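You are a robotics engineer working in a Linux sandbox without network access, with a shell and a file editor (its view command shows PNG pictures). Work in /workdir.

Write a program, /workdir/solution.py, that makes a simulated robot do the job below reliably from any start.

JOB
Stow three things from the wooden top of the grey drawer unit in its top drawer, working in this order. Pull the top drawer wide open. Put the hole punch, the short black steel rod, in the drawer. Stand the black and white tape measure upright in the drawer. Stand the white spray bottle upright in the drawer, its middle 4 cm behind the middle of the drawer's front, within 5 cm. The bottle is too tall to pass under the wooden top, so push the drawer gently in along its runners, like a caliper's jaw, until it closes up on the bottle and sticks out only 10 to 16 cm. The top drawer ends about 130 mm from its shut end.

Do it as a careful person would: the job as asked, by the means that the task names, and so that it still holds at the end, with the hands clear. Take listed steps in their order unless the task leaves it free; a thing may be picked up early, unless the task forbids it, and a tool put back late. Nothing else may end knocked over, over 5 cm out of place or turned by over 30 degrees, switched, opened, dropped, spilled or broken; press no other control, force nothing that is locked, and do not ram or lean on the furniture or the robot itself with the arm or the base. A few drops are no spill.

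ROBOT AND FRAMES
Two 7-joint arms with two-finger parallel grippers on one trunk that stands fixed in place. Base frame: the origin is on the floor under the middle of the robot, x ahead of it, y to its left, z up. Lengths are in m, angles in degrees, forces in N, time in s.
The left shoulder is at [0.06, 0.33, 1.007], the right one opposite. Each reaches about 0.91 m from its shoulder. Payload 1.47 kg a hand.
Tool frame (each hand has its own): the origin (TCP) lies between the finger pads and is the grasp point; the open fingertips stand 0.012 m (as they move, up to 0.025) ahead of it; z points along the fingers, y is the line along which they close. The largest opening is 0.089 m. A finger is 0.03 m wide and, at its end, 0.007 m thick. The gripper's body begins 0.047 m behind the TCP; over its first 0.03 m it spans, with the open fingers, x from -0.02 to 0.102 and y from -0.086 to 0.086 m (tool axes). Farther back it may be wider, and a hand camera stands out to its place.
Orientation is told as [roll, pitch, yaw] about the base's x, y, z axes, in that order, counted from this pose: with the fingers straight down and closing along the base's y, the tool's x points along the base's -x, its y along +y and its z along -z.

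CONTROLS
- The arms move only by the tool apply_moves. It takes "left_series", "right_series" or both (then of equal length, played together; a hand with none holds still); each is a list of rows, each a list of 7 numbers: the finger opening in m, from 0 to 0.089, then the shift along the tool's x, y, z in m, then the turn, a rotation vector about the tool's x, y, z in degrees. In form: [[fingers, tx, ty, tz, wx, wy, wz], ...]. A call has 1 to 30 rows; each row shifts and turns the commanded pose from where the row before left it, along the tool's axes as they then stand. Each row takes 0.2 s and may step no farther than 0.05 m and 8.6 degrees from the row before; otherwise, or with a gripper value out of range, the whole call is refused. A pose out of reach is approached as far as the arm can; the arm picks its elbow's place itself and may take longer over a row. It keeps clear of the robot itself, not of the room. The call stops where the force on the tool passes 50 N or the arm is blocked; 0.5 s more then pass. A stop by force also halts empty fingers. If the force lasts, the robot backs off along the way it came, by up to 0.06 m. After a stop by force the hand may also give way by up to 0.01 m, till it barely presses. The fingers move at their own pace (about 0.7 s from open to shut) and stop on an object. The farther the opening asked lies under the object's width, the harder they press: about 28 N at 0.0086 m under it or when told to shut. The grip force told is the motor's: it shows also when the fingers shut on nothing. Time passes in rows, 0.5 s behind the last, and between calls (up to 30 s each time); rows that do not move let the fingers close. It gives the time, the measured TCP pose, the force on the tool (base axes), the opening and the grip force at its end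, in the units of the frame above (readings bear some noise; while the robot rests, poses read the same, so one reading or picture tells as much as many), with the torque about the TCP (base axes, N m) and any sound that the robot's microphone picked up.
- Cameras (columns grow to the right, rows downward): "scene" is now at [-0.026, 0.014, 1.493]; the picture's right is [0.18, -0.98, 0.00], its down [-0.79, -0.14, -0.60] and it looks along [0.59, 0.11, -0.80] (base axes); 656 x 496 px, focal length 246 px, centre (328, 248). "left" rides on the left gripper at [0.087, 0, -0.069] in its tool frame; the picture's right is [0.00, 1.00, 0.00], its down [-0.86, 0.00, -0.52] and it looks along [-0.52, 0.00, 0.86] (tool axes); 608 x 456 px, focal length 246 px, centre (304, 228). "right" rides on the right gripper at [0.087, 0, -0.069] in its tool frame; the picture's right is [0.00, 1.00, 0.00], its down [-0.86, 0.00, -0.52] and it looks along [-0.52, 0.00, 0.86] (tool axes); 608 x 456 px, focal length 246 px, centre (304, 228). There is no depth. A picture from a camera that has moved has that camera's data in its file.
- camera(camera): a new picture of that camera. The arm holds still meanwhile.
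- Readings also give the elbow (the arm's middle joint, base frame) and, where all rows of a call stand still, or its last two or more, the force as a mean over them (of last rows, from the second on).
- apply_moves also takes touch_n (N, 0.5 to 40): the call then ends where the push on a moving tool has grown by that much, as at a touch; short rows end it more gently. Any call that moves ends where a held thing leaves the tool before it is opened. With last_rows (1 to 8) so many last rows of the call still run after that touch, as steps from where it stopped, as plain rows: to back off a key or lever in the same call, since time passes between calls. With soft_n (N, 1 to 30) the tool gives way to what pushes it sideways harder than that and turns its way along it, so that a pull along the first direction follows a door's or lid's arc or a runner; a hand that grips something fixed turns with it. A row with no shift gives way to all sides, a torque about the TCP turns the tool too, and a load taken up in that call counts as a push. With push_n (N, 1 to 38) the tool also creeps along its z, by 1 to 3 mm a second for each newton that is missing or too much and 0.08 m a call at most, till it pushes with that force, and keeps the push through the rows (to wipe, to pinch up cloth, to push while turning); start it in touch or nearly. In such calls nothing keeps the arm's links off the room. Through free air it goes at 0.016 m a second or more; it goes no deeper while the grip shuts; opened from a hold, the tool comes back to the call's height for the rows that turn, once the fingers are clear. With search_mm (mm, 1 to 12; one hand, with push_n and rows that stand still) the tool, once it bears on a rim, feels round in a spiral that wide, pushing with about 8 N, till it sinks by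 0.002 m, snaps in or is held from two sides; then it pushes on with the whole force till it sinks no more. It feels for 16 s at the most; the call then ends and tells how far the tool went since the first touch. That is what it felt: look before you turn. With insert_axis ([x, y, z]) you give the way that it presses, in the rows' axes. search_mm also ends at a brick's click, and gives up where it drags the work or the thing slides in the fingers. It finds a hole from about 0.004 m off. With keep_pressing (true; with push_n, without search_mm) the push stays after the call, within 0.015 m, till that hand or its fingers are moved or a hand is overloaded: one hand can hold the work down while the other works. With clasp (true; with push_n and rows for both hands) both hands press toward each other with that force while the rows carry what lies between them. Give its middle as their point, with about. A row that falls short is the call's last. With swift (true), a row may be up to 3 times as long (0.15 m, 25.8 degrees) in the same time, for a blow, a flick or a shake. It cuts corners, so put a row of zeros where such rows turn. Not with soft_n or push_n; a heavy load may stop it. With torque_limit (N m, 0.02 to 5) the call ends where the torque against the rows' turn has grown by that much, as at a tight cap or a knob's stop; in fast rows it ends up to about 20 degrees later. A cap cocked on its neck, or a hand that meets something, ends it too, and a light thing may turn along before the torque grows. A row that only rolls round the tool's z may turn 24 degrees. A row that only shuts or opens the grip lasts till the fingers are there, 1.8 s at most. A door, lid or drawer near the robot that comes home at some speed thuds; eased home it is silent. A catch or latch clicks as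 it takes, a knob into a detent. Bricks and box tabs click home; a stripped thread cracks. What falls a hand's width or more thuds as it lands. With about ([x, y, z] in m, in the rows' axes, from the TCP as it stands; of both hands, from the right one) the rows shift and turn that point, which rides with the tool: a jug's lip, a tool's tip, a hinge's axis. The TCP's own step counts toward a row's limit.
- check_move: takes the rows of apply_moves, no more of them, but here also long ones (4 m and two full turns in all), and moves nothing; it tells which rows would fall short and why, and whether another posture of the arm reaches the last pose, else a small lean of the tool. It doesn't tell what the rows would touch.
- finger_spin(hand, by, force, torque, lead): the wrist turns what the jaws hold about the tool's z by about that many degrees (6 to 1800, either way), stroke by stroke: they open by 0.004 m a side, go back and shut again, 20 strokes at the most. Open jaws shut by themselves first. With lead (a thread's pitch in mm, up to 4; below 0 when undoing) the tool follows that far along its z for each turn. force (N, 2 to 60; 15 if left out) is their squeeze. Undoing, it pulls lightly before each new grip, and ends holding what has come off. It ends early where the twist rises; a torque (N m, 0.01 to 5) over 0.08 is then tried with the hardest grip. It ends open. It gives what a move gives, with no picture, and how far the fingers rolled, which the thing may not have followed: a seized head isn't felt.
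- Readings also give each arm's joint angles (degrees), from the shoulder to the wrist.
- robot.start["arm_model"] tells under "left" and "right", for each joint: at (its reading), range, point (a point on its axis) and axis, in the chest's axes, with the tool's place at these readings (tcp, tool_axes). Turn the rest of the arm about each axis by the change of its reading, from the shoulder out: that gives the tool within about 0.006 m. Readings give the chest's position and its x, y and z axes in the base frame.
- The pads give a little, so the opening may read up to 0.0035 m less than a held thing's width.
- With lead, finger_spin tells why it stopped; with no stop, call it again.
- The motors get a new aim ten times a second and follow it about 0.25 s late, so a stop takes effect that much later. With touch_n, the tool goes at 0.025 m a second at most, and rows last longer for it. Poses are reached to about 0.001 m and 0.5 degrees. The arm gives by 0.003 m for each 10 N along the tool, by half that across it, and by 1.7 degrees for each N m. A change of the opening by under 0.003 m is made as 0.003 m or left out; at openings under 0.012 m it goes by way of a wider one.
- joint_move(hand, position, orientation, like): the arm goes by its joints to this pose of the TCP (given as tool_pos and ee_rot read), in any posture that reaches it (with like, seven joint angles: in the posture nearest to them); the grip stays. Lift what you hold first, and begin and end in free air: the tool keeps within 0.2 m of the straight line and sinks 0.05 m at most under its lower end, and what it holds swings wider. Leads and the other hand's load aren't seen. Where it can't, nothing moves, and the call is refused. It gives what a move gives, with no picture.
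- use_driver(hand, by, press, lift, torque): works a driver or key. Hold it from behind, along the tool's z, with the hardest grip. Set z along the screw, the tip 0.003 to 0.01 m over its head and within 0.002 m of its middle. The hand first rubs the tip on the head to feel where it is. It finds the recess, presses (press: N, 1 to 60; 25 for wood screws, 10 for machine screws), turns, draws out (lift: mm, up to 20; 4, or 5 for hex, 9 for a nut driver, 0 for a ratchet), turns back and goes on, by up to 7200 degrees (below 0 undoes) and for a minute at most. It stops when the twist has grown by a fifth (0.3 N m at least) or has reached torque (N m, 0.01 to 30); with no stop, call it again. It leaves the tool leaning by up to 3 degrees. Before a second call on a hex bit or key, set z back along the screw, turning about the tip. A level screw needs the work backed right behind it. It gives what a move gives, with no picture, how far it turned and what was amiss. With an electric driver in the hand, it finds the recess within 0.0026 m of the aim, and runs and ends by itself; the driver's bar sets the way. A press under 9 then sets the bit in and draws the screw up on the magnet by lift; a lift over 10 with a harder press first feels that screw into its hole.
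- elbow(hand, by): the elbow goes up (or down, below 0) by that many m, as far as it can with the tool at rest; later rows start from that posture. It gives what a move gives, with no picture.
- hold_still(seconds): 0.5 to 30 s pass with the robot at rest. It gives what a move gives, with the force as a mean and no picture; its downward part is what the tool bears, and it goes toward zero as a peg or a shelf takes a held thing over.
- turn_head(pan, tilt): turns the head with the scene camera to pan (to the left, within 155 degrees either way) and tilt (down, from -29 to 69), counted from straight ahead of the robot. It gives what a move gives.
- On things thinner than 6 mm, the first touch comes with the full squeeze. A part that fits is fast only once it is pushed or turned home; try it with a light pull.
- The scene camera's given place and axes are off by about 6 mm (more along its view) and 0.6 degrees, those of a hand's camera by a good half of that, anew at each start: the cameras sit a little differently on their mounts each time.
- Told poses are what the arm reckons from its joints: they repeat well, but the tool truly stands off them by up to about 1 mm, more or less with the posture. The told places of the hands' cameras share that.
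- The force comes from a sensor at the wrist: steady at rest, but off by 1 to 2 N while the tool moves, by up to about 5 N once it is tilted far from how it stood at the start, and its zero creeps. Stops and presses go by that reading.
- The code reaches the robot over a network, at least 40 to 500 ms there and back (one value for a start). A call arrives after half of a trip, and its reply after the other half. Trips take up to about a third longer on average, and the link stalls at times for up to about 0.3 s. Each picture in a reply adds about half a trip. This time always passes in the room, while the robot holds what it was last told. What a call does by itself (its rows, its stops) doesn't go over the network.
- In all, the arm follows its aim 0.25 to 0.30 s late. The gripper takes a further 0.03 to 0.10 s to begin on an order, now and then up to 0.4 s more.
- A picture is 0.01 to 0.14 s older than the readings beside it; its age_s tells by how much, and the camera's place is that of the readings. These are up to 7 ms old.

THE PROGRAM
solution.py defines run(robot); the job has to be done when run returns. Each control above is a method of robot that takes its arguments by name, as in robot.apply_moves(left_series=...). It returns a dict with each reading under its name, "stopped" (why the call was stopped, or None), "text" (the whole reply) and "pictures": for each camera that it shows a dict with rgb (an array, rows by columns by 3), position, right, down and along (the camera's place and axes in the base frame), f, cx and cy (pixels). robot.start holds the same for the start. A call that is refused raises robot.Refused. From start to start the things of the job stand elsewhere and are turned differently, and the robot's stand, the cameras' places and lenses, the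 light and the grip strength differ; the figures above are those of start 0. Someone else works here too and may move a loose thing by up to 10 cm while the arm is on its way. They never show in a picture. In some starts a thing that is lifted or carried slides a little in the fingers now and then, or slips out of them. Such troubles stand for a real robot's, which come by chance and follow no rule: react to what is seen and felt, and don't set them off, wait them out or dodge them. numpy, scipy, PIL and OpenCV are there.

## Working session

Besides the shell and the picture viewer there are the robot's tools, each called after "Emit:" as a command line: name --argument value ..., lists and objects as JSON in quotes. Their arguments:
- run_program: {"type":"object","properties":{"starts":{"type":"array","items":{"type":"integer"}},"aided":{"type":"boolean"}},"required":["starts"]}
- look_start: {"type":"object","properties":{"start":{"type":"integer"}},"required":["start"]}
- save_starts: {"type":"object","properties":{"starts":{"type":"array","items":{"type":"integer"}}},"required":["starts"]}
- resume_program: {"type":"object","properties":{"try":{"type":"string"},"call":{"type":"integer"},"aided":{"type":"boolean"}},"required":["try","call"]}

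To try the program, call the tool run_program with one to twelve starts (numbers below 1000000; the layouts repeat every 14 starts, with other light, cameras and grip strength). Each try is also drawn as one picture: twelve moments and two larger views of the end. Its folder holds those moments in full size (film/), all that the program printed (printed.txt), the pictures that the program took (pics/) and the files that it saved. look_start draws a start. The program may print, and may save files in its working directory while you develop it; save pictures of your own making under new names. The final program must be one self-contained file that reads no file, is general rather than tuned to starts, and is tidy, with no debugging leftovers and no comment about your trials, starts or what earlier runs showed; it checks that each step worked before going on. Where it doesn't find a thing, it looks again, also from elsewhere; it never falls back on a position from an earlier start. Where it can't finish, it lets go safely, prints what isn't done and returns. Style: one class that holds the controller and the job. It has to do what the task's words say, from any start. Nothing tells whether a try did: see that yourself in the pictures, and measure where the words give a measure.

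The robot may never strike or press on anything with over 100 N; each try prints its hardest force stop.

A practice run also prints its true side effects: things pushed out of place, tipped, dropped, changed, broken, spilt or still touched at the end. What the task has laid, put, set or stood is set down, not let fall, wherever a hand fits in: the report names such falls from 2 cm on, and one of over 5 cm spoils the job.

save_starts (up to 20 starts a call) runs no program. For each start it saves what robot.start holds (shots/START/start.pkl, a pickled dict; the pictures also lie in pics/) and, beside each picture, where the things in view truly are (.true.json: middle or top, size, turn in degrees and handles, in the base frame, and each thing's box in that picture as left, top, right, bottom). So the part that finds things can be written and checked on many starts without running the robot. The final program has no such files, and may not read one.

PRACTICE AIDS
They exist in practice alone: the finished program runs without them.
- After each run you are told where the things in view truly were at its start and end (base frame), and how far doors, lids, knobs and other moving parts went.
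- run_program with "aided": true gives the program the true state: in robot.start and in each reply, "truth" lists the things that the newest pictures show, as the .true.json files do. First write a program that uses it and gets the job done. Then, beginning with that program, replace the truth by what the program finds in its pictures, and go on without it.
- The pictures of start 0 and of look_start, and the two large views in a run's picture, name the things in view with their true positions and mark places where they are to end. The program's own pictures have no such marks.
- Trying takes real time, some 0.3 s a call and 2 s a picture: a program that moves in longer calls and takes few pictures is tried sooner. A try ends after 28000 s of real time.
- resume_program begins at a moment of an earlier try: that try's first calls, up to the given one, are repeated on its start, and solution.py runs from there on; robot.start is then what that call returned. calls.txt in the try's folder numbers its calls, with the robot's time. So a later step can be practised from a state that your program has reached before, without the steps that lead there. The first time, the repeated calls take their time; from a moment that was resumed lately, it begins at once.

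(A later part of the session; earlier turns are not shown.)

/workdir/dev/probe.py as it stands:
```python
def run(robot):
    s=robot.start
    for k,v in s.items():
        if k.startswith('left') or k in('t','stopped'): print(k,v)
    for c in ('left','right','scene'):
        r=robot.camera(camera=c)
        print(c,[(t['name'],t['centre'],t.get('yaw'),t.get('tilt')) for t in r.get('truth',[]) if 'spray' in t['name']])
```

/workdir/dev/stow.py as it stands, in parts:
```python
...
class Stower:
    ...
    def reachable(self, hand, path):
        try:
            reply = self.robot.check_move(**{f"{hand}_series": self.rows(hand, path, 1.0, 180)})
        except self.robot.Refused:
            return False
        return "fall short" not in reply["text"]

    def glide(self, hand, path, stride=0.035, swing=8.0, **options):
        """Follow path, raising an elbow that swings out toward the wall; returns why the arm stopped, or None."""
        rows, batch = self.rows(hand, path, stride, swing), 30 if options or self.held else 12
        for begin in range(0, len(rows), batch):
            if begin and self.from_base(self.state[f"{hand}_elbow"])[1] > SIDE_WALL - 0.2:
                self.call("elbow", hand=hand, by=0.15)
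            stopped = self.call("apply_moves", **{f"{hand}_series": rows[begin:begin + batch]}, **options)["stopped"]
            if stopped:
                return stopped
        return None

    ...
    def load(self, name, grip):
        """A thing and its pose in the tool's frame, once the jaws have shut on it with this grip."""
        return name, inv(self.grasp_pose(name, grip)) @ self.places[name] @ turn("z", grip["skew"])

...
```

View /workdir/dev/ver.png

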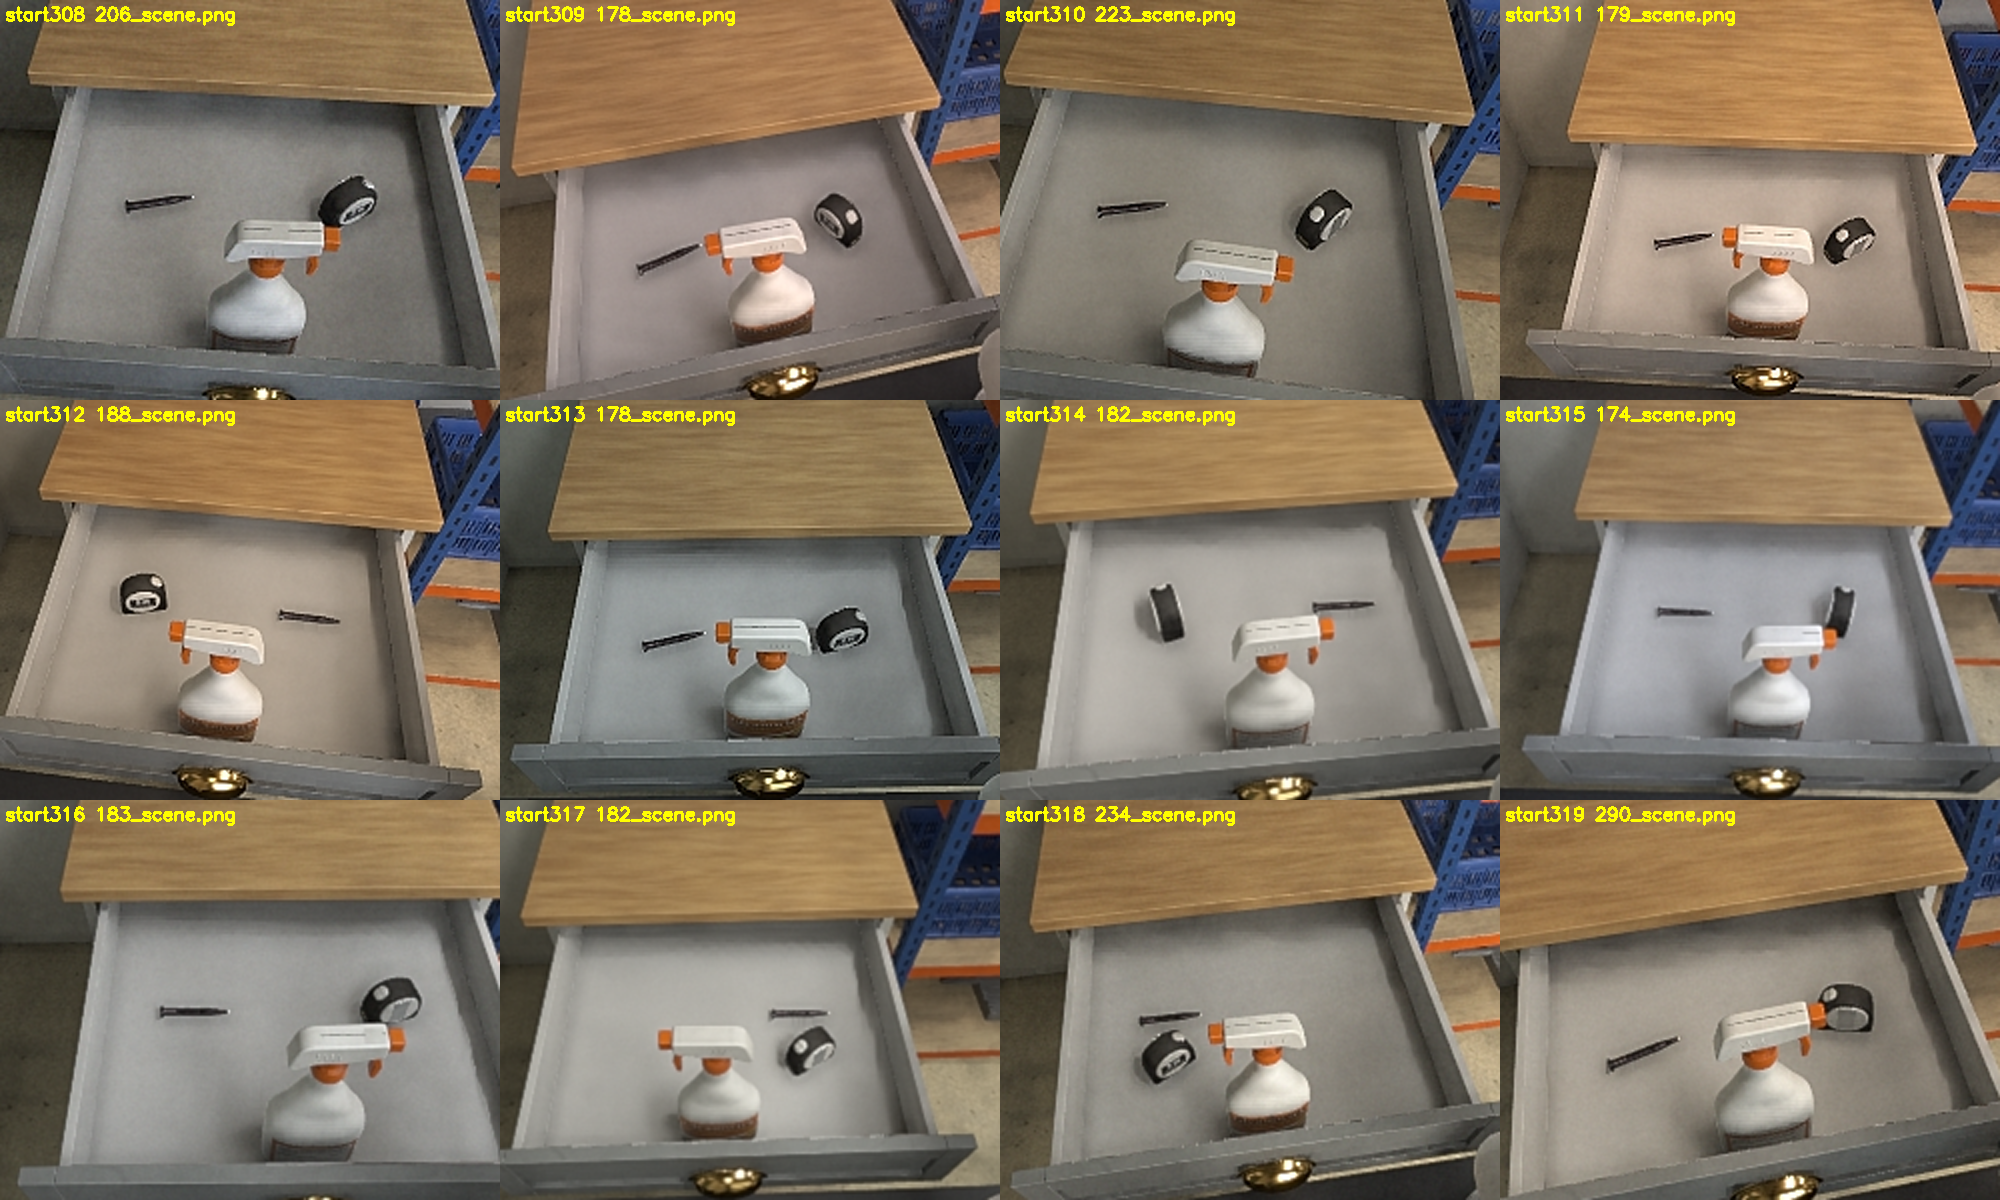

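View /workdir/runs/039_start310/film.png

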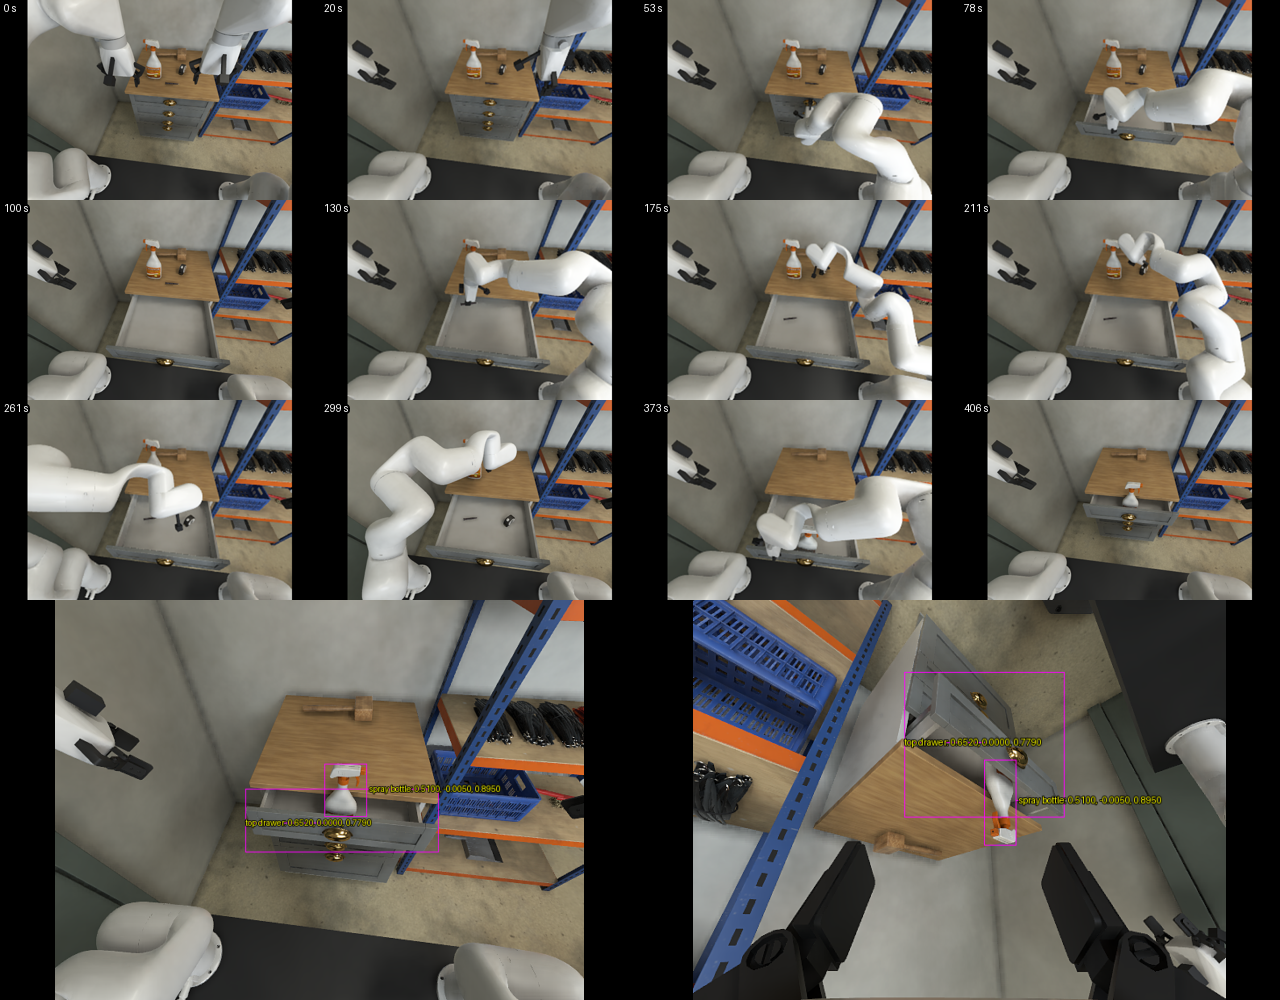

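Emit:
run_program --starts '[320,321,322,323,324,325,326,327,328,329,330,331]'

```text
start 320: the program ran to its end; ended at 405 s after 272 calls; force stops 0; side effects: none; picture: runs/040_start320/film.png
truly, at the start (base frame, m): top drawer middle [0.725, -0.05, 0.779], slid to 0.0 (shut 0.0, open 0.475); hole punch middle [0.598, -0.053, 0.901], turned 180.0 degrees; tape measure middle [0.518, -0.085, 0.928], turned 6.0 degrees; spray bottle middle [0.61, 0.097, 1.03], turned 89.0 degrees; spray bottle trigger middle [0.609, 0.061, 1.12], turned to -0.0 degrees (shut 0.0, open 20.0)
truly, at the end (base frame, m): top drawer middle [0.601, -0.05, 0.779], slid to 0.1245 (shut 0.0, open 0.475); tape measure middle [0.598, -0.175, 0.794], turned 0.0 degrees; spray bottle middle [0.463, -0.048, 0.895], turned 90.0 degrees; spray bottle trigger middle [0.462, -0.085, 0.986], turned to -0.0 degrees (shut 0.0, open 20.0)
truly, parts that move: top drawer slides from 0 (shut) to 475 (open) mm: 0 at the start, 0 to 344 on the way, 124.5 at the end; spray bottle trigger turns from 0 (shut) to 20 (open) degrees: -0 at the start, -0 to -0 on the way, -0 at the end; second drawer slides from 0 (shut) to 475 (open) mm: 0 at the start, 0 to 0 on the way, 0 at the end; third drawer slides from 0 (shut) to 475 (open) mm: 0 at the start, 0 to 0 on the way, 0 at the end
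Trouble: the hole punch slipped from the jaws.
The job is done.

start 321: the program ran to its end; ended at 444 s after 240 calls; force stops 0; side effects: none; picture: runs/040_start321/film.png
truly, at the start (base frame, m): top drawer middle [0.775, -0.05, 0.779], slid to 0.0 (shut 0.0, open 0.475); hole punch middle [0.648, -0.053, 0.901], turned 180.0 degrees; tape measure middle [0.727, -0.139, 0.928], turned -97.0 degrees; spray bottle middle [0.681, 0.1, 1.03], turned -146.0 degrees; spray bottle trigger middle [0.711, 0.121, 1.12], turned to -0.0 degrees (shut 0.0, open 20.0)
truly, at the end (base frame, m): top drawer middle [0.65, -0.05, 0.779], slid to 0.1249 (shut 0.0, open 0.475); spray bottle middle [0.512, -0.053, 0.895], turned 89.0 degrees; spray bottle trigger middle [0.511, -0.089, 0.986], turned to -0.0 degrees (shut 0.0, open 20.0)
truly, parts that move: top drawer slides from 0 (shut) to 475 (open) mm: 0 at the start, 0 to 394 on the way, 124.9 at the end; spray bottle trigger turns from 0 (shut) to 20 (open) degrees: -0 at the start, -0 to -0 on the way, -0 at the end; second drawer slides from 0 (shut) to 475 (open) mm: 0 at the start, 0 to 0 on the way, 0 at the end; third drawer slides from 0 (shut) to 475 (open) mm: 0 at the start, 0 to 0 on the way, 0 at the end
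Trouble: the left hand did not arrive: stopped in row 6 (left hand): the held thing left the tool.
The job is done.

start 322: the program ran to its end; ended at 311 s after 174 calls; force stops 0; side effects: none; picture: runs/040_start322/film.png
truly, at the start (base frame, m): top drawer middle [0.775, -0.05, 0.779], slid to 0.0 (shut 0.0, open 0.475); hole punch middle [0.648, -0.053, 0.901], turned 180.0 degrees; tape measure middle [0.794, -0.032, 0.928], turned 16.0 degrees; spray bottle middle [0.674, 0.178, 1.03], turned 98.0 degrees; spray bottle trigger middle [0.68, 0.142, 1.12], turned to -0.0 degrees (shut 0.0, open 20.0)
truly, at the end (base frame, m): top drawer middle [0.651, -0.05, 0.779], slid to 0.1236 (shut 0.0, open 0.475); spray bottle middle [0.513, -0.052, 0.895], turned 90.0 degrees; spray bottle trigger middle [0.512, -0.089, 0.986], turned to -0.0 degrees (shut 0.0, open 20.0)
truly, parts that move: top drawer slides from 0 (shut) to 475 (open) mm: 0 at the start, 0 to 396.4 on the way, 123.6 at the end; spray bottle trigger turns from 0 (shut) to 20 (open) degrees: -0 at the start, -0 to -0 on the way, -0 at the end; second drawer slides from 0 (shut) to 475 (open) mm: 0 at the start, 0 to 0 on the way, 0 at the end; third drawer slides from 0 (shut) to 475 (open) mm: 0 at the start, 0 to 0 on the way, 0 at the end
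The job is done.

start 323: the program ran to its end; ended at 421 s after 278 calls; force stops 0; side effects: none; picture: runs/040_start323/film.png
truly, at the start (base frame, m): top drawer middle [0.725, -0.05, 0.779], slid to 0.0 (shut 0.0, open 0.475); hole punch middle [0.598, -0.053, 0.901], turned 180.0 degrees; tape measure middle [0.806, -0.082, 0.928], turned -74.0 degrees; spray bottle middle [0.656, 0.121, 1.03], turned -46.0 degrees; spray bottle trigger middle [0.631, 0.147, 1.12], turned to -0.0 degrees (shut 0.0, open 20.0)
truly, at the end (base frame, m): top drawer middle [0.6, -0.05, 0.779], slid to 0.1253 (shut 0.0, open 0.475); spray bottle middle [0.463, -0.042, 0.895], turned -91.0 degrees
truly, parts that move: top drawer slides from 0 (shut) to 475 (open) mm: 0 at the start, 0 to 344.6 on the way, 125.3 at the end; spray bottle trigger turns from 0 (shut) to 20 (open) degrees: -0 at the start, -0 to -0 on the way, -0 at the end; second drawer slides from 0 (shut) to 475 (open) mm: 0 at the start, 0 to 0 on the way, 0 at the end; third drawer slides from 0 (shut) to 475 (open) mm: 0 at the start, 0 to 0 on the way, 0 at the end
Trouble: the right hand did not arrive: stopped in row 8 (right hand): the held thing left the tool.
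Trouble: the hole punch is not where it was seen before.
Trouble: the left hand did not arrive: stopped in row 18 (left hand): the held thing left the tool.
Trouble: the spray bottle slid in the jaws.
The job is done.

start 324: the program ran to its end; ended at 1058 s after 495 calls; force stops 0; side effects: spray tipped; spray on the floor; spray was dropped, not set down; picture: runs/040_start324/film.png
truly, at the start (base frame, m): top drawer middle [0.775, 0.0, 0.779], slid to 0.0 (shut 0.0, open 0.475); hole punch middle [0.648, -0.003, 0.901], turned 180.0 degrees; tape measure middle [0.792, -0.072, 0.928], turned 158.0 degrees; spray bottle middle [0.716, 0.136, 1.03], turned -93.0 degrees; spray bottle trigger middle [0.718, 0.173, 1.12], turned to -0.0 degrees (shut 0.0, open 20.0)
truly, at the end (base frame, m): top drawer middle [0.382, 0.0, 0.779], slid to 0.3934 (shut 0.0, open 0.475); hole punch middle [0.431, 0.128, 0.766], turned 177.0 degrees; top drawer inside top [0.448, 0.0, 0.76], turned -90.0 degrees; tape measure middle [0.439, -0.141, 0.794], turned 135.0 degrees; spray bottle middle [0.347, 0.077, 0.027], turned -160.0 degrees
truly, parts that move: top drawer slides from 0 (shut) to 475 (open) mm: 0 at the start, 0 to 393.4 on the way, 393.4 at the end; spray bottle trigger turns from 0 (shut) to 20 (open) degrees: -0 at the start, -0 to -0 on the way, -0 at the end; second drawer slides from 0 (shut) to 475 (open) mm: 0 at the start, 0 to 0 on the way, 0 at the end; third drawer slides from 0 (shut) to 475 (open) mm: 0 at the start, 0 to 0 on the way, 0 at the end
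Trouble: no hand gets at the spray bottle.
Trouble: no hand gets at the spray bottle.
Trouble: no hand gets at the spray bottle.
Trouble: no hand gets at the spray bottle.
Trouble: the spray bottle is nowhere to be seen.
Trouble: the spray bottle is nowhere to be seen.
Trouble: the spray bottle is nowhere to be seen.
Trouble: no hand gets at the spray bottle.
Trouble: the spray bottle is nowhere to be seen.
Not done: stow the spray bottle; push the drawer up to the bottle.

start 325: the program ran to its end; ended at 294 s after 171 calls; force stops 0; side effects: none; picture: runs/040_start325/film.png
truly, at the start (base frame, m): top drawer middle [0.725, -0.05, 0.779], slid to 0.0 (shut 0.0, open 0.475); hole punch middle [0.598, -0.053, 0.901], turned 180.0 degrees; tape measure middle [0.819, -0.09, 0.928], turned 170.0 degrees; spray bottle middle [0.638, 0.154, 1.03], turned -84.0 degrees; spray bottle trigger middle [0.634, 0.191, 1.12], turned to -0.0 degrees (shut 0.0, open 20.0)
truly, at the end (base frame, m): top drawer middle [0.599, -0.05, 0.779], slid to 0.1256 (shut 0.0, open 0.475); spray bottle middle [0.463, -0.046, 0.895], turned -90.0 degrees
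truly, parts that move: top drawer slides from 0 (shut) to 475 (open) mm: 0 at the start, 0 to 344.9 on the way, 125.6 at the end; spray bottle trigger turns from 0 (shut) to 20 (open) degrees: -0 at the start, -0 to -0 on the way, -0 at the end; second drawer slides from 0 (shut) to 475 (open) mm: 0 at the start, 0 to 0 on the way, 0 at the end; third drawer slides from 0 (shut) to 475 (open) mm: 0 at the start, 0 to 0 on the way, 0 at the end
The job is done.

start 326: the program ran to its end; ended at 349 s after 208 calls; force stops 0; side effects: none; picture: runs/040_start326/film.png
truly, at the start (base frame, m): top drawer middle [0.775, 0.0, 0.779], slid to 0.0 (shut 0.0, open 0.475); hole punch middle [0.648, -0.003, 0.901], turned 180.0 degrees; tape measure middle [0.838, 0.003, 0.928], turned -134.0 degrees; spray bottle middle [0.66, 0.21, 1.03], turned 38.0 degrees; spray bottle trigger middle [0.631, 0.187, 1.12], turned to -0.0 degrees (shut 0.0, open 20.0)
truly, at the end (base frame, m): top drawer middle [0.649, 0.0, 0.779], slid to 0.126 (shut 0.0, open 0.475); spray bottle middle [0.513, 0.0, 0.895], turned -90.0 degrees
truly, parts that move: top drawer slides from 0 (shut) to 475 (open) mm: 0 at the start, 0 to 395.2 on the way, 126 at the end; spray bottle trigger turns from 0 (shut) to 20 (open) degrees: -0 at the start, -0 to -0 on the way, -0 at the end; second drawer slides from 0 (shut) to 475 (open) mm: 0 at the start, 0 to 0 on the way, 0 at the end; third drawer slides from 0 (shut) to 475 (open) mm: 0 at the start, 0 to 0 on the way, 0 at the end
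Trouble: the spray bottle slid in the jaws.
The job is done.

start 327: the program ran to its end; ended at 292 s after 171 calls; force stops 0; side effects: none; picture: runs/040_start327/film.png
truly, at the start (base frame, m): top drawer middle [0.725, -0.05, 0.779], slid to 0.0 (shut 0.0, open 0.475); hole punch middle [0.598, -0.053, 0.901], turned 180.0 degrees; tape measure middle [0.739, -0.13, 0.928], turned 1.0 degrees; spray bottle middle [0.634, 0.178, 1.03], turned 66.0 degrees; spray bottle trigger middle [0.619, 0.144, 1.12], turned to -0.0 degrees (shut 0.0, open 20.0)
truly, at the end (base frame, m): top drawer middle [0.602, -0.05, 0.779], slid to 0.1229 (shut 0.0, open 0.475); spray bottle middle [0.463, -0.041, 0.895], turned -90.0 degrees
truly, parts that move: top drawer slides from 0 (shut) to 475 (open) mm: 0 at the start, 0 to 345.8 on the way, 122.9 at the end; spray bottle trigger turns from 0 (shut) to 20 (open) degrees: -0 at the start, -0 to -0 on the way, -0 at the end; second drawer slides from 0 (shut) to 475 (open) mm: 0 at the start, 0 to 0 on the way, 0 at the end; third drawer slides from 0 (shut) to 475 (open) mm: 0 at the start, 0 to 0 on the way, 0 at the end
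The job is done.

start 328: the program ran to its end; ended at 304 s after 174 calls; force stops 0; side effects: none; picture: runs/040_start328/film.png
truly, at the start (base frame, m): top drawer middle [0.775, -0.05, 0.779], slid to 0.0 (shut 0.0, open 0.475); hole punch middle [0.648, -0.053, 0.901], turned 180.0 degrees; tape measure middle [0.77, -0.068, 0.928], turned 19.0 degrees; spray bottle middle [0.677, 0.182, 1.03], turned 158.0 degrees; spray bottle trigger middle [0.711, 0.168, 1.12], turned to -0.0 degrees (shut 0.0, open 20.0)
truly, at the end (base frame, m): top drawer middle [0.649, -0.05, 0.779], slid to 0.1261 (shut 0.0, open 0.475); spray bottle middle [0.513, -0.052, 0.895], turned 90.0 degrees; spray bottle trigger middle [0.512, -0.089, 0.986], turned to -0.0 degrees (shut 0.0, open 20.0)
truly, parts that move: top drawer slides from 0 (shut) to 475 (open) mm: 0 at the start, 0 to 395.8 on the way, 126.1 at the end; spray bottle trigger turns from 0 (shut) to 20 (open) degrees: -0 at the start, -0 to -0 on the way, -0 at the end; second drawer slides from 0 (shut) to 475 (open) mm: 0 at the start, 0 to 0 on the way, 0 at the end; third drawer slides from 0 (shut) to 475 (open) mm: 0 at the start, 0 to 0 on the way, 0 at the end
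The job is done.

start 329: the program ran to its end; ended at 356 s after 219 calls; force stops 0; side effects: none; picture: runs/040_start329/film.png
truly, at the start (base frame, m): top drawer middle [0.775, -0.05, 0.779], slid to 0.0 (shut 0.0, open 0.475); hole punch middle [0.648, -0.053, 0.901], turned 180.0 degrees; tape measure middle [0.728, 0.033, 0.928], turned -18.0 degrees; spray bottle middle [0.699, 0.209, 1.03], turned 126.0 degrees; spray bottle trigger middle [0.72, 0.179, 1.12], turned to -0.0 degrees (shut 0.0, open 20.0)
truly, at the end (base frame, m): top drawer middle [0.651, -0.05, 0.779], slid to 0.1246 (shut 0.0, open 0.475); spray bottle middle [0.513, -0.05, 0.895], turned 90.0 degrees; spray bottle trigger middle [0.512, -0.086, 0.986], turned to -0.0 degrees (shut 0.0, open 20.0)
truly, parts that move: top drawer slides from 0 (shut) to 475 (open) mm: 0 at the start, 0 to 395.2 on the way, 124.6 at the end; spray bottle trigger turns from 0 (shut) to 20 (open) degrees: -0 at the start, -0 to -0 on the way, -0 at the end; second drawer slides from 0 (shut) to 475 (open) mm: 0 at the start, 0 to 0 on the way, 0 at the end; third drawer slides from 0 (shut) to 475 (open) mm: 0 at the start, 0 to 0 on the way, 0 at the end
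Trouble: the right hand did not arrive: stopped in row 5 (right hand): the held thing left the tool.
Trouble: the right hand did not arrive: stopped in row 13 (right hand): the held thing left the tool.
The job is done.

start 330: the program ran to its end; ended at 309 s after 172 calls; force stops 0; side effects: none; picture: runs/040_start330/film.png
truly, at the start (base frame, m): top drawer middle [0.775, -0.1, 0.779], slid to 0.0 (shut 0.0, open 0.475); hole punch middle [0.648, -0.103, 0.901], turned 180.0 degrees; tape measure middle [0.68, -0.246, 0.928], turned 107.0 degrees; spray bottle middle [0.737, -0.039, 1.03], turned 97.0 degrees; spray bottle trigger middle [0.741, -0.075, 1.12], turned to -0.0 degrees (shut 0.0, open 20.0)
truly, at the end (base frame, m): top drawer middle [0.649, -0.1, 0.779], slid to 0.1257 (shut 0.0, open 0.475); spray bottle middle [0.513, -0.107, 0.895], turned 91.0 degrees; spray bottle trigger middle [0.513, -0.144, 0.986], turned to -0.0 degrees (shut 0.0, open 20.0)
truly, parts that move: top drawer slides from 0 (shut) to 475 (open) mm: 0 at the start, 0 to 395.5 on the way, 125.7 at the end; spray bottle trigger turns from 0 (shut) to 20 (open) degrees: -0 at the start, -0 to -0 on the way, -0 at the end; second drawer slides from 0 (shut) to 475 (open) mm: 0 at the start, 0 to 0 on the way, 0 at the end; third drawer slides from 0 (shut) to 475 (open) mm: 0 at the start, 0 to 0 on the way, 0 at the end
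The job is done.

start 331: the program ran to its end; ended at 298 s after 175 calls; force stops 0; side effects: none; picture: runs/040_start331/film.png
truly, at the start (base frame, m): top drawer middle [0.775, 0.0, 0.779], slid to 0.0 (shut 0.0, open 0.475); hole punch middle [0.648, -0.003, 0.901], turned 180.0 degrees; tape measure middle [0.69, -0.151, 0.928], turned 123.0 degrees; spray bottle middle [0.742, 0.247, 1.03], turned 42.0 degrees
truly, at the end (base frame, m): top drawer middle [0.651, 0.0, 0.779], slid to 0.1241 (shut 0.0, open 0.475); spray bottle middle [0.513, 0.0, 0.895], turned -90.0 degrees
truly, parts that move: top drawer slides from 0 (shut) to 475 (open) mm: 0 at the start, 0 to 394 on the way, 124.1 at the end; second drawer slides from 0 (shut) to 475 (open) mm: 0 at the start, 0 to 0 on the way, 0 at the end; third drawer slides from 0 (shut) to 475 (open) mm: 0 at the start, 0 to 0 on the way, 0 at the end; spray bottle trigger turns from 0 (shut) to 20 (open) degrees: -0 at the start, -0 to -0 on the way, -0 at the end
The job is done.
```

View /workdir/runs/040_start324/film.png

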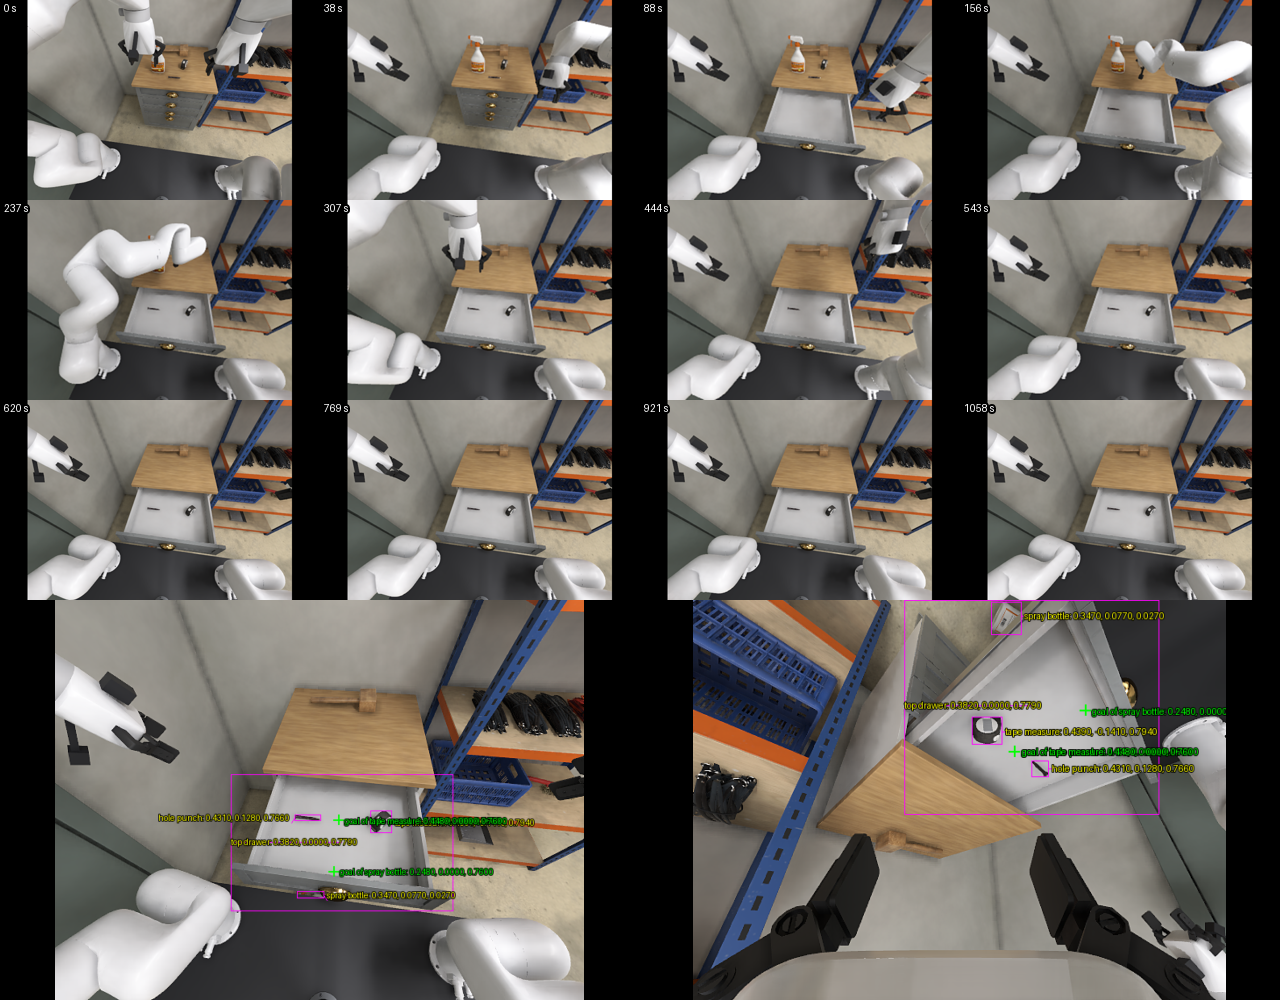

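```bash
cd /workdir; md5sum solution.py dev/stow.py; cd runs/040_start324; awk '{printf "%s:%s:%s  ", $1,$2,$4} NR%8==0{print ""}' calls.txt | sed 's/apply_moves/mv/g;s/check_move/ck/g;s/camera/cam/g' | sed -n 14,26p; ls pics | grep png | sed -n 28,75p | tr '\n' ' '
```

```text
75bacc8dc2538d93595c12b0db0f9ba9  solution.py
75bacc8dc2538d93595c12b0db0f9ba9  dev/stow.py
105:191.1:cam  106:195.6:ck  107:198.7:mv  108:201.8:mv  109:205.0:mv  110:207.6:mv  111:207.8:cam  112:210.0:ck  
113:213.2:mv  114:216.3:mv  115:219.4:mv  116:222.0:mv  117:223.0:ck  118:223.4:ck  119:223.6:ck  120:224.0:ck  
121:224.2:ck  122:224.6:ck  123:224.8:ck  124:225.2:ck  125:228.3:mv  126:231.5:mv  127:234.6:mv  128:237.2:mv  
129:237.4:cam  130:237.8:cam  131:238.2:cam  132:240.0:mv  133:240.2:cam  134:240.6:cam  135:240.9:cam  136:242.4:mv  
137:245.1:mv  138:245.3:cam  139:245.7:cam  140:246.1:cam  141:248.1:mv  142:249.8:mv  143:250.0:cam  144:250.3:cam  
145:250.7:cam  146:251.5:ck  147:251.7:ck  148:252.1:ck  149:252.3:ck  150:252.7:ck  151:252.9:ck  152:253.3:ck  
153:260.9:mv  154:264.2:mv  155:266.3:mv  156:269.6:mv  157:272.9:mv  158:274.6:mv  159:276.0:mv  160:278.4:mv  
161:278.8:ck  162:281.9:mv  163:284.4:mv  164:288.9:joint_move  165:289.1:cam  166:289.5:cam  167:289.9:cam  168:293.5:ck  
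169:296.6:mv  170:299.8:mv  171:302.9:mv  172:306.8:mv  173:308.2:mv  174:308.4:cam  175:311.1:ck  176:313.8:mv  
177:314.0:cam  178:317.0:ck  179:320.3:mv  180:323.4:mv  181:326.6:mv  182:329.1:mv  183:329.5:ck  184:332.6:mv  
185:335.8:mv  186:338.9:mv  187:342.1:mv  188:343.4:mv  189:343.6:cam  190:347.2:ck  191:350.0:mv  192:350.2:cam  
193:355.4:ck  194:358.5:mv  195:361.6:mv  196:364.9:mv  197:367.5:mv  198:376.0:cam  199:376.3:cam  200:376.7:cam  
201:380.2:ck  202:383.4:mv  203:386.6:mv  204:389.7:mv  205:392.8:mv  206:394.2:mv  207:394.4:cam  208:396.4:ck  
136_left.png 157_left.png 158_right.png 159_scene.png 161_left.png 162_right.png 163_scene.png 166_left.png 167_right.png 168_scene.png 171_left.png 172_right.png 173_scene.png 195_left.png 196_right.png 197_scene.png 205_left.png 208_left.png 222_right.png 225_right.png 232_left.png 233_right.png 234_scene.png 241_left.png 245_left.png 258_right.png 261_right.png 269_left.png 270_right.png 271_scene.png 278_left.png 281_left.png 294_right.png 298_right.png 304_left.png 306_right.png 307_scene.png 314_left.png 317_left.png 329_right.png 332_right.png 339_left.png 340_right.png 341_scene.png 348_left.png 351_left.png 365_right.png 368_right.png 
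```

```bash
cd /workdir/runs/040_start324/pics; python -c "
import cv2,numpy as np
names=['166_left','168_scene','171_left','172_right','173_scene','197_scene']
ims=[]
for n in names:
    im=cv2.resize(cv2.imread(n+'.png'),(560,420)); cv2.putText(im,n,(5,20),0,0.7,(0,255,255),2); ims.append(im)
cv2.imwrite('/workdir/dev/m324.png',np.vstack([np.hstack(ims[i:i+3]) for i in range(0,6,3)]))
"; cd /workdir/dev; cp probe.py ../solution.py
```

```text
(no output)
```

View /workdir/dev/m324.png

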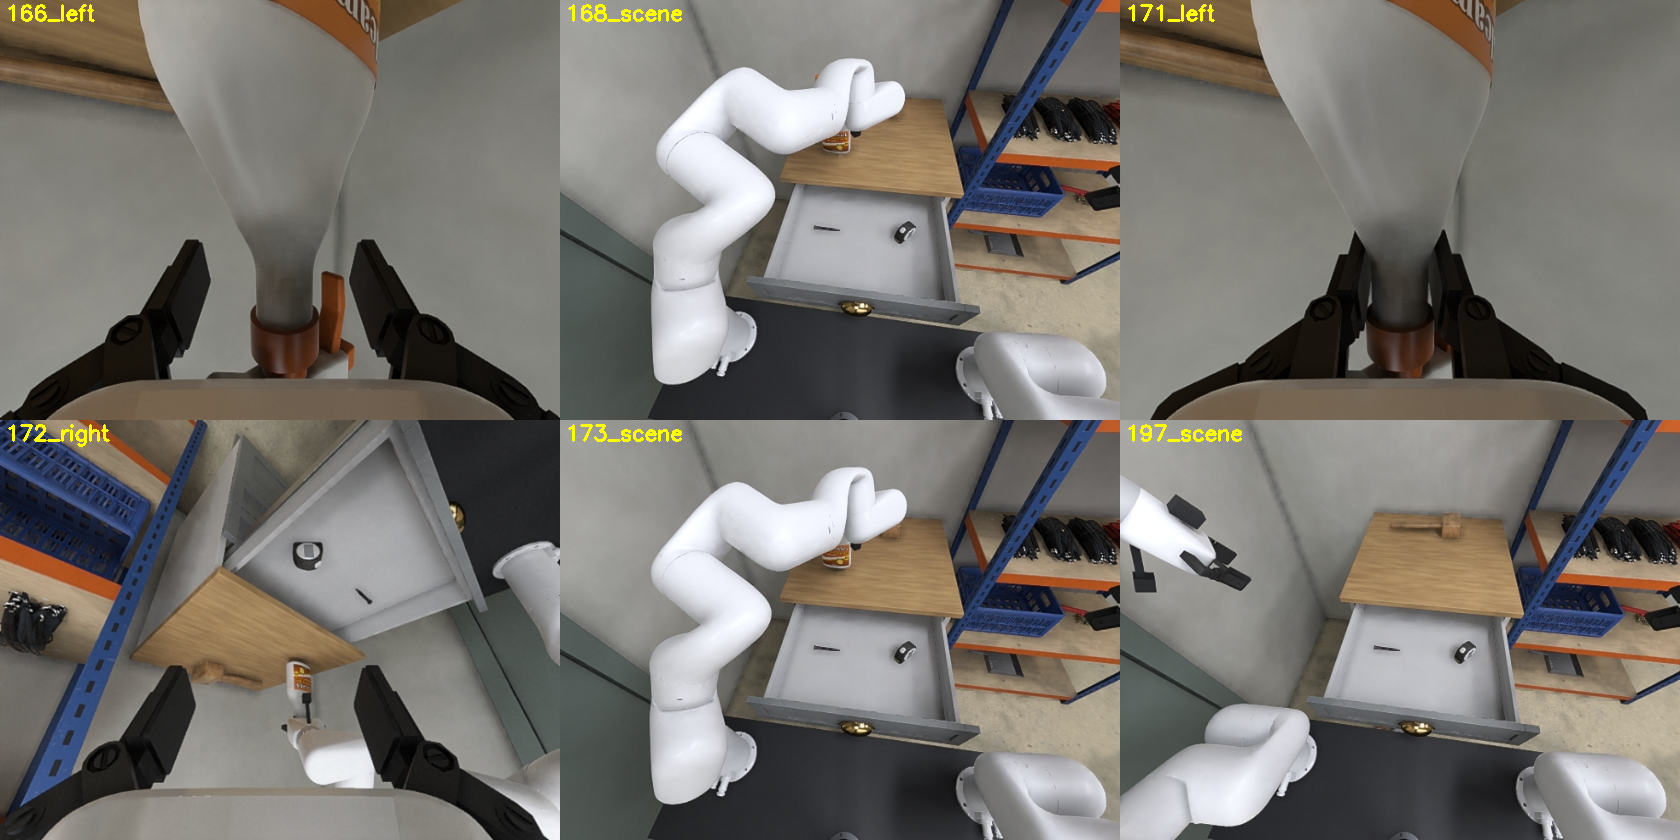

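Emit:
resume_program --try "040_start324" --call 160 --aided true

```text
start 324: the program ran to its end; ended at 279 s after 3 calls; force stops 0; side effects: spray is still touched; picture: runs/041_start324/film.png
truly, at the start (base frame, m): top drawer middle [0.775, 0.0, 0.779], slid to 0.0 (shut 0.0, open 0.475); hole punch middle [0.648, -0.003, 0.901], turned 180.0 degrees; tape measure middle [0.792, -0.072, 0.928], turned 158.0 degrees; spray bottle middle [0.716, 0.136, 1.03], turned -93.0 degrees; spray bottle trigger middle [0.718, 0.173, 1.12], turned to -0.0 degrees (shut 0.0, open 20.0)
truly, at the end (base frame, m): top drawer middle [0.382, 0.0, 0.779], slid to 0.3934 (shut 0.0, open 0.475); hole punch middle [0.431, 0.128, 0.766], turned 177.0 degrees; top drawer inside top [0.448, 0.0, 0.76], turned -90.0 degrees; tape measure middle [0.439, -0.141, 0.794], turned 135.0 degrees; spray bottle middle [0.281, 0.052, 0.953], turned 83.0 degrees; spray bottle trigger middle [0.279, -0.005, 1.033], turned to -0.0 degrees (shut 0.0, open 20.0)
truly, parts that move: top drawer slides from 0 (shut) to 475 (open) mm: 0 at the start, 0 to 393.4 on the way, 393.4 at the end; spray bottle trigger turns from 0 (shut) to 20 (open) degrees: -0 at the start, -0 to -0 on the way, -0 at the end; second drawer slides from 0 (shut) to 475 (open) mm: 0 at the start, 0 to 0 on the way, 0 at the end; third drawer slides from 0 (shut) to 475 (open) mm: 0 at the start, 0 to 0 on the way, 0 at the end
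stopped None
t 278.4
left_tool_pos [0.2913, 0.0352, 1.029]
left_ee_rot [1.7, -65.5, -141.5]
left_force [1.0, -0.3, -8.6]
left_wrist_torque [-0.25, 0.04, -0.12]
left_gripper_width 0.0496
left_grip_force 0.1
left_joint angles [109.9, 19.9, -99.0, 123.5, 62.3, 114.9, 37.4]
left_elbow [0.077, 0.2261, 1.2851]
left joints allow a turn about the tool's z of [220.0, -150.0]
left [('spray bottle', [0.281, 0.052, 0.953], 83.0, 14), ('spray bottle trigger', [0.279, -0.005, 1.033], None, None)]
right [('spray bottle', [0.281, 0.05, 0.954], 83.0, 12), ('spray bottle trigger', [0.279, -0.005, 1.034], None, None)]
scene [('spray bottle', [0.281, 0.052, 0.953], 83.0, 14), ('spray bottle trigger', [0.279, -0.005, 1.033], None, None)]
```

```bash
cd /workdir/runs/041_start324/pics; ls | tail -8; python -c "
import cv2,numpy as np,glob
f=sorted(glob.glob('*.png'))[-3:]
ims=[]
for n in f:
    im=cv2.imread(n)
    if 'left' not in n:
        import json; j=json.load(open(n[:-4]+'.json')); p=np.array([0.285,0.04,1.0])-j['position']; z=p@j['along']; u=int(j['cx']+j['f']*(p@j['right'])/z); v=int(j['cy']+j['f']*(p@j['down'])/z)
        im=cv2.copyMakeBorder(im,100,100,100,100,0)[v+100-75:v+100+75,u+100-100:u+100+100]
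    im=cv2.resize(im,(640,480),interpolation=cv2.INTER_CUBIC); cv2.putText(im,n,(5,20),0,0.7,(0,255,255),2); ims.append(im)
cv2.imwrite('/workdir/dev/m324.png',np.hstack(ims))
"; cd /workdir/dev; grep -v CHECK ../runs/027_start30/log.txt | awk '/PLAN spray/,/SURVEY/' | cut -c1-200 | tail -22; grep -h "PLAN spray" ../runs/02[0-9]_*/log.txt | awk '{print $(NF-4)}' | sort | uniq -c; grep -l "PLAN spray.* 0.031 " ../runs/*/log.txt
```

```text
194_left.json
194_left.png
195_right.json
195_right.png
196_scene.json
196_scene.png
  213.3 l n12  [-0.0798, 0.1951, 0.2344] F [0.5, 0.5, 1.3] M [-0.16, 0.21, 0.01] w 0.076 q [57, -24, -7, 133, -70, 80, -73] st 0.0 
  215.8 l n9  [0.101, 0.0743, 0.235] F [0.3, 0.4, 1.1] M [-0.12, 0.16, -0.02] w 0.076 q [51, 17, -10, 89, -65, 70, -80] st 0.0 
INSPECT 27 spray@[0.177, 0.136, 0.0] e[1, 0, 0] 2° tilt0 up1.0 sc 199.6 ag 0.82 mv 5 before [4, -4, 0] -1° tilt0 up1.0
  218.3 l n3  [0.1361, 0.1028, 0.2143] F [0.0, 0.4, 1.6] M [-0.18, 0.19, -0.03] w 0.076 q [47, 21, -12, 87, -65, 67, -79] st 0.0 
INSPECT 30 spray@[0.177, 0.136, 0.0] e[1, 0, 0] 2° tilt0 up1.0 sc 203.5 ag 0.81 mv 0 before [1, 0, 0] 2° tilt0 up1.0
  220.5 l n2  [0.1359, 0.1037, 0.214] F [0.5, 0.5, 1.5] M [-0.19, 0.21, -0.01] w 0.076 q [47, 21, -12, 87, -65, 67, -79] st 0.0 
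  223.2 l n10 {'touch_n': 3.0} [0.1721, 0.1314, 0.1929] F [0.0, 0.5, 1.7] M [-0.2, 0.2, -0.05] w 0.076 q [43, 25, -13, 85, -65, 62, -79] st 0.0 
INSPECT 33 spray@[0.176, 0.136, 0.0] e[0, 0, 0] 4° tilt0 up1.0 sc 187.7 ag 0.79 mv 1 before [1, 0, 0] 2° tilt0 up1.0
  225.9 l n2  [0.1717, 0.1315, 0.194] F [0.1, 2.3, 4.0] M [-0.12, 0.2, 0.05] w 0.0347 q [43, 25, -13, 85, -65, 62, -79] st 0.0 
  227.5 l n4  [0.1719, 0.1307, 0.2176] F [0.5, 0.3, -6.9] M [-0.15, 0.26, 0.02] w 0.0339 q [42, 24, -13, 83, -64, 63, -82] st 0.0 
LOAD 36 spray@[0.182, 0.138, 0.025] e[2, 3, 1] 2° tilt2 up1.0 seen tilt 2.4 sc 129.2 ag 0.75 mv 5 nominal [-2, 0, 1] 2° tilt2 up1.0
  237.4 l n30  [-0.1885, 0.1106, 0.217] F [-0.2, -0.9, -6.7] M [-0.12, -0.2, -0.15] w 0.0333 q [50, 37, -24, 54, 4, 154, -10] st 2.3 
  241.1 l n15  [-0.1338, 0.0058, 0.2184] F [-1.4, -1.1, -7.3] M [0.16, -0.25, 0.0] w 0.0333 q [55, 23, -49, 88, 66, 122, 54] st 0.0 
  243.1 l n6  [-0.1335, 0.0054, 0.113] F [-1.4, -1.5, -7.3] M [0.19, -0.31, 0.01] w 0.0333 q [56, 28, -48, 97, 65, 115, 41] st 0.0 
  246.4 l n14 {'touch_n': 2.5} [-0.1342, 0.0049, 0.061] F [-1.9, -1.3, -3.9] M [0.13, -0.33, 0.05] w 0.0328 q [56, 33, -47, 99, 66, 112, 35] st 0.0 stopped in row 13 (left hand): TOUCH
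  249.7 l n13  [-0.2901, 0.0056, 0.081] F [-1.3, -1.3, -7.2] M [0.19, -0.24, -0.03] w 0.0328 q [76, -3, -48, 134, 55, 86, 44] st 0.0 
  251.7 l n8 {'touch_n': 2.5} [-0.2898, 0.0057, 0.061] F [-1.7, -1.9, -3.7] M [0.17, -0.31, -0.03] w 0.0328 q [76, 0, -48, 134, 57, 87, 40] st 0.0 stopped in row 6 (left hand): TOUCH
  253.0 l n2  [-0.2896, 0.0052, 0.0609] F [-1.5, -1.1, 0.7] M [0.15, -0.21, 0.01] w 0.0504 q [76, 0, -48, 134, 57, 87, 40] st 0.0 
  255.3 l n8  [-0.2481, 0.0398, 0.1265] F [-1.1, -1.1, 1.3] M [0.21, -0.25, -0.02] w 0.0504 q [70, -2, -50, 125, 50, 96, 46] st 0.0 
  258.8 l n12  [-0.2441, 0.3134, 0.2659] F [-1.5, 0.1, -0.1] M [0.0, -0.2, 0.15] w 0.0877 q [19, -57, -27, 132, 15, 89, 106] st 0.0 
  261.3 l n9  [-0.2397, 0.3838, 0.305] F [-0.9, 0.0, 0.4] M [0.02, -0.1, 0.07] w 0.0877 q [4, -53, -18, 123, 7, 91, 126] st 0.0 
SURVEY 39 open 0.3957/0.3956 hole @[-0.111, 0.128, -0.135] e[0, -1, 0] 2° tilt88 up1.0 | tape @[-0.112, -0.129, -0.135] e[0, 0, -1] 1° tilt1 up1.0 | spray@[-0.295, 0.0, -0.135] e[4, -1, 0] 3° tilt0 up
     33 0.027
      2 0.031
../runs/017_start16/log.txt
../runs/017_start22/log.txt
../runs/017_start24/log.txt
../runs/021_start2/log.txt
../runs/027_start30/log.txt
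```

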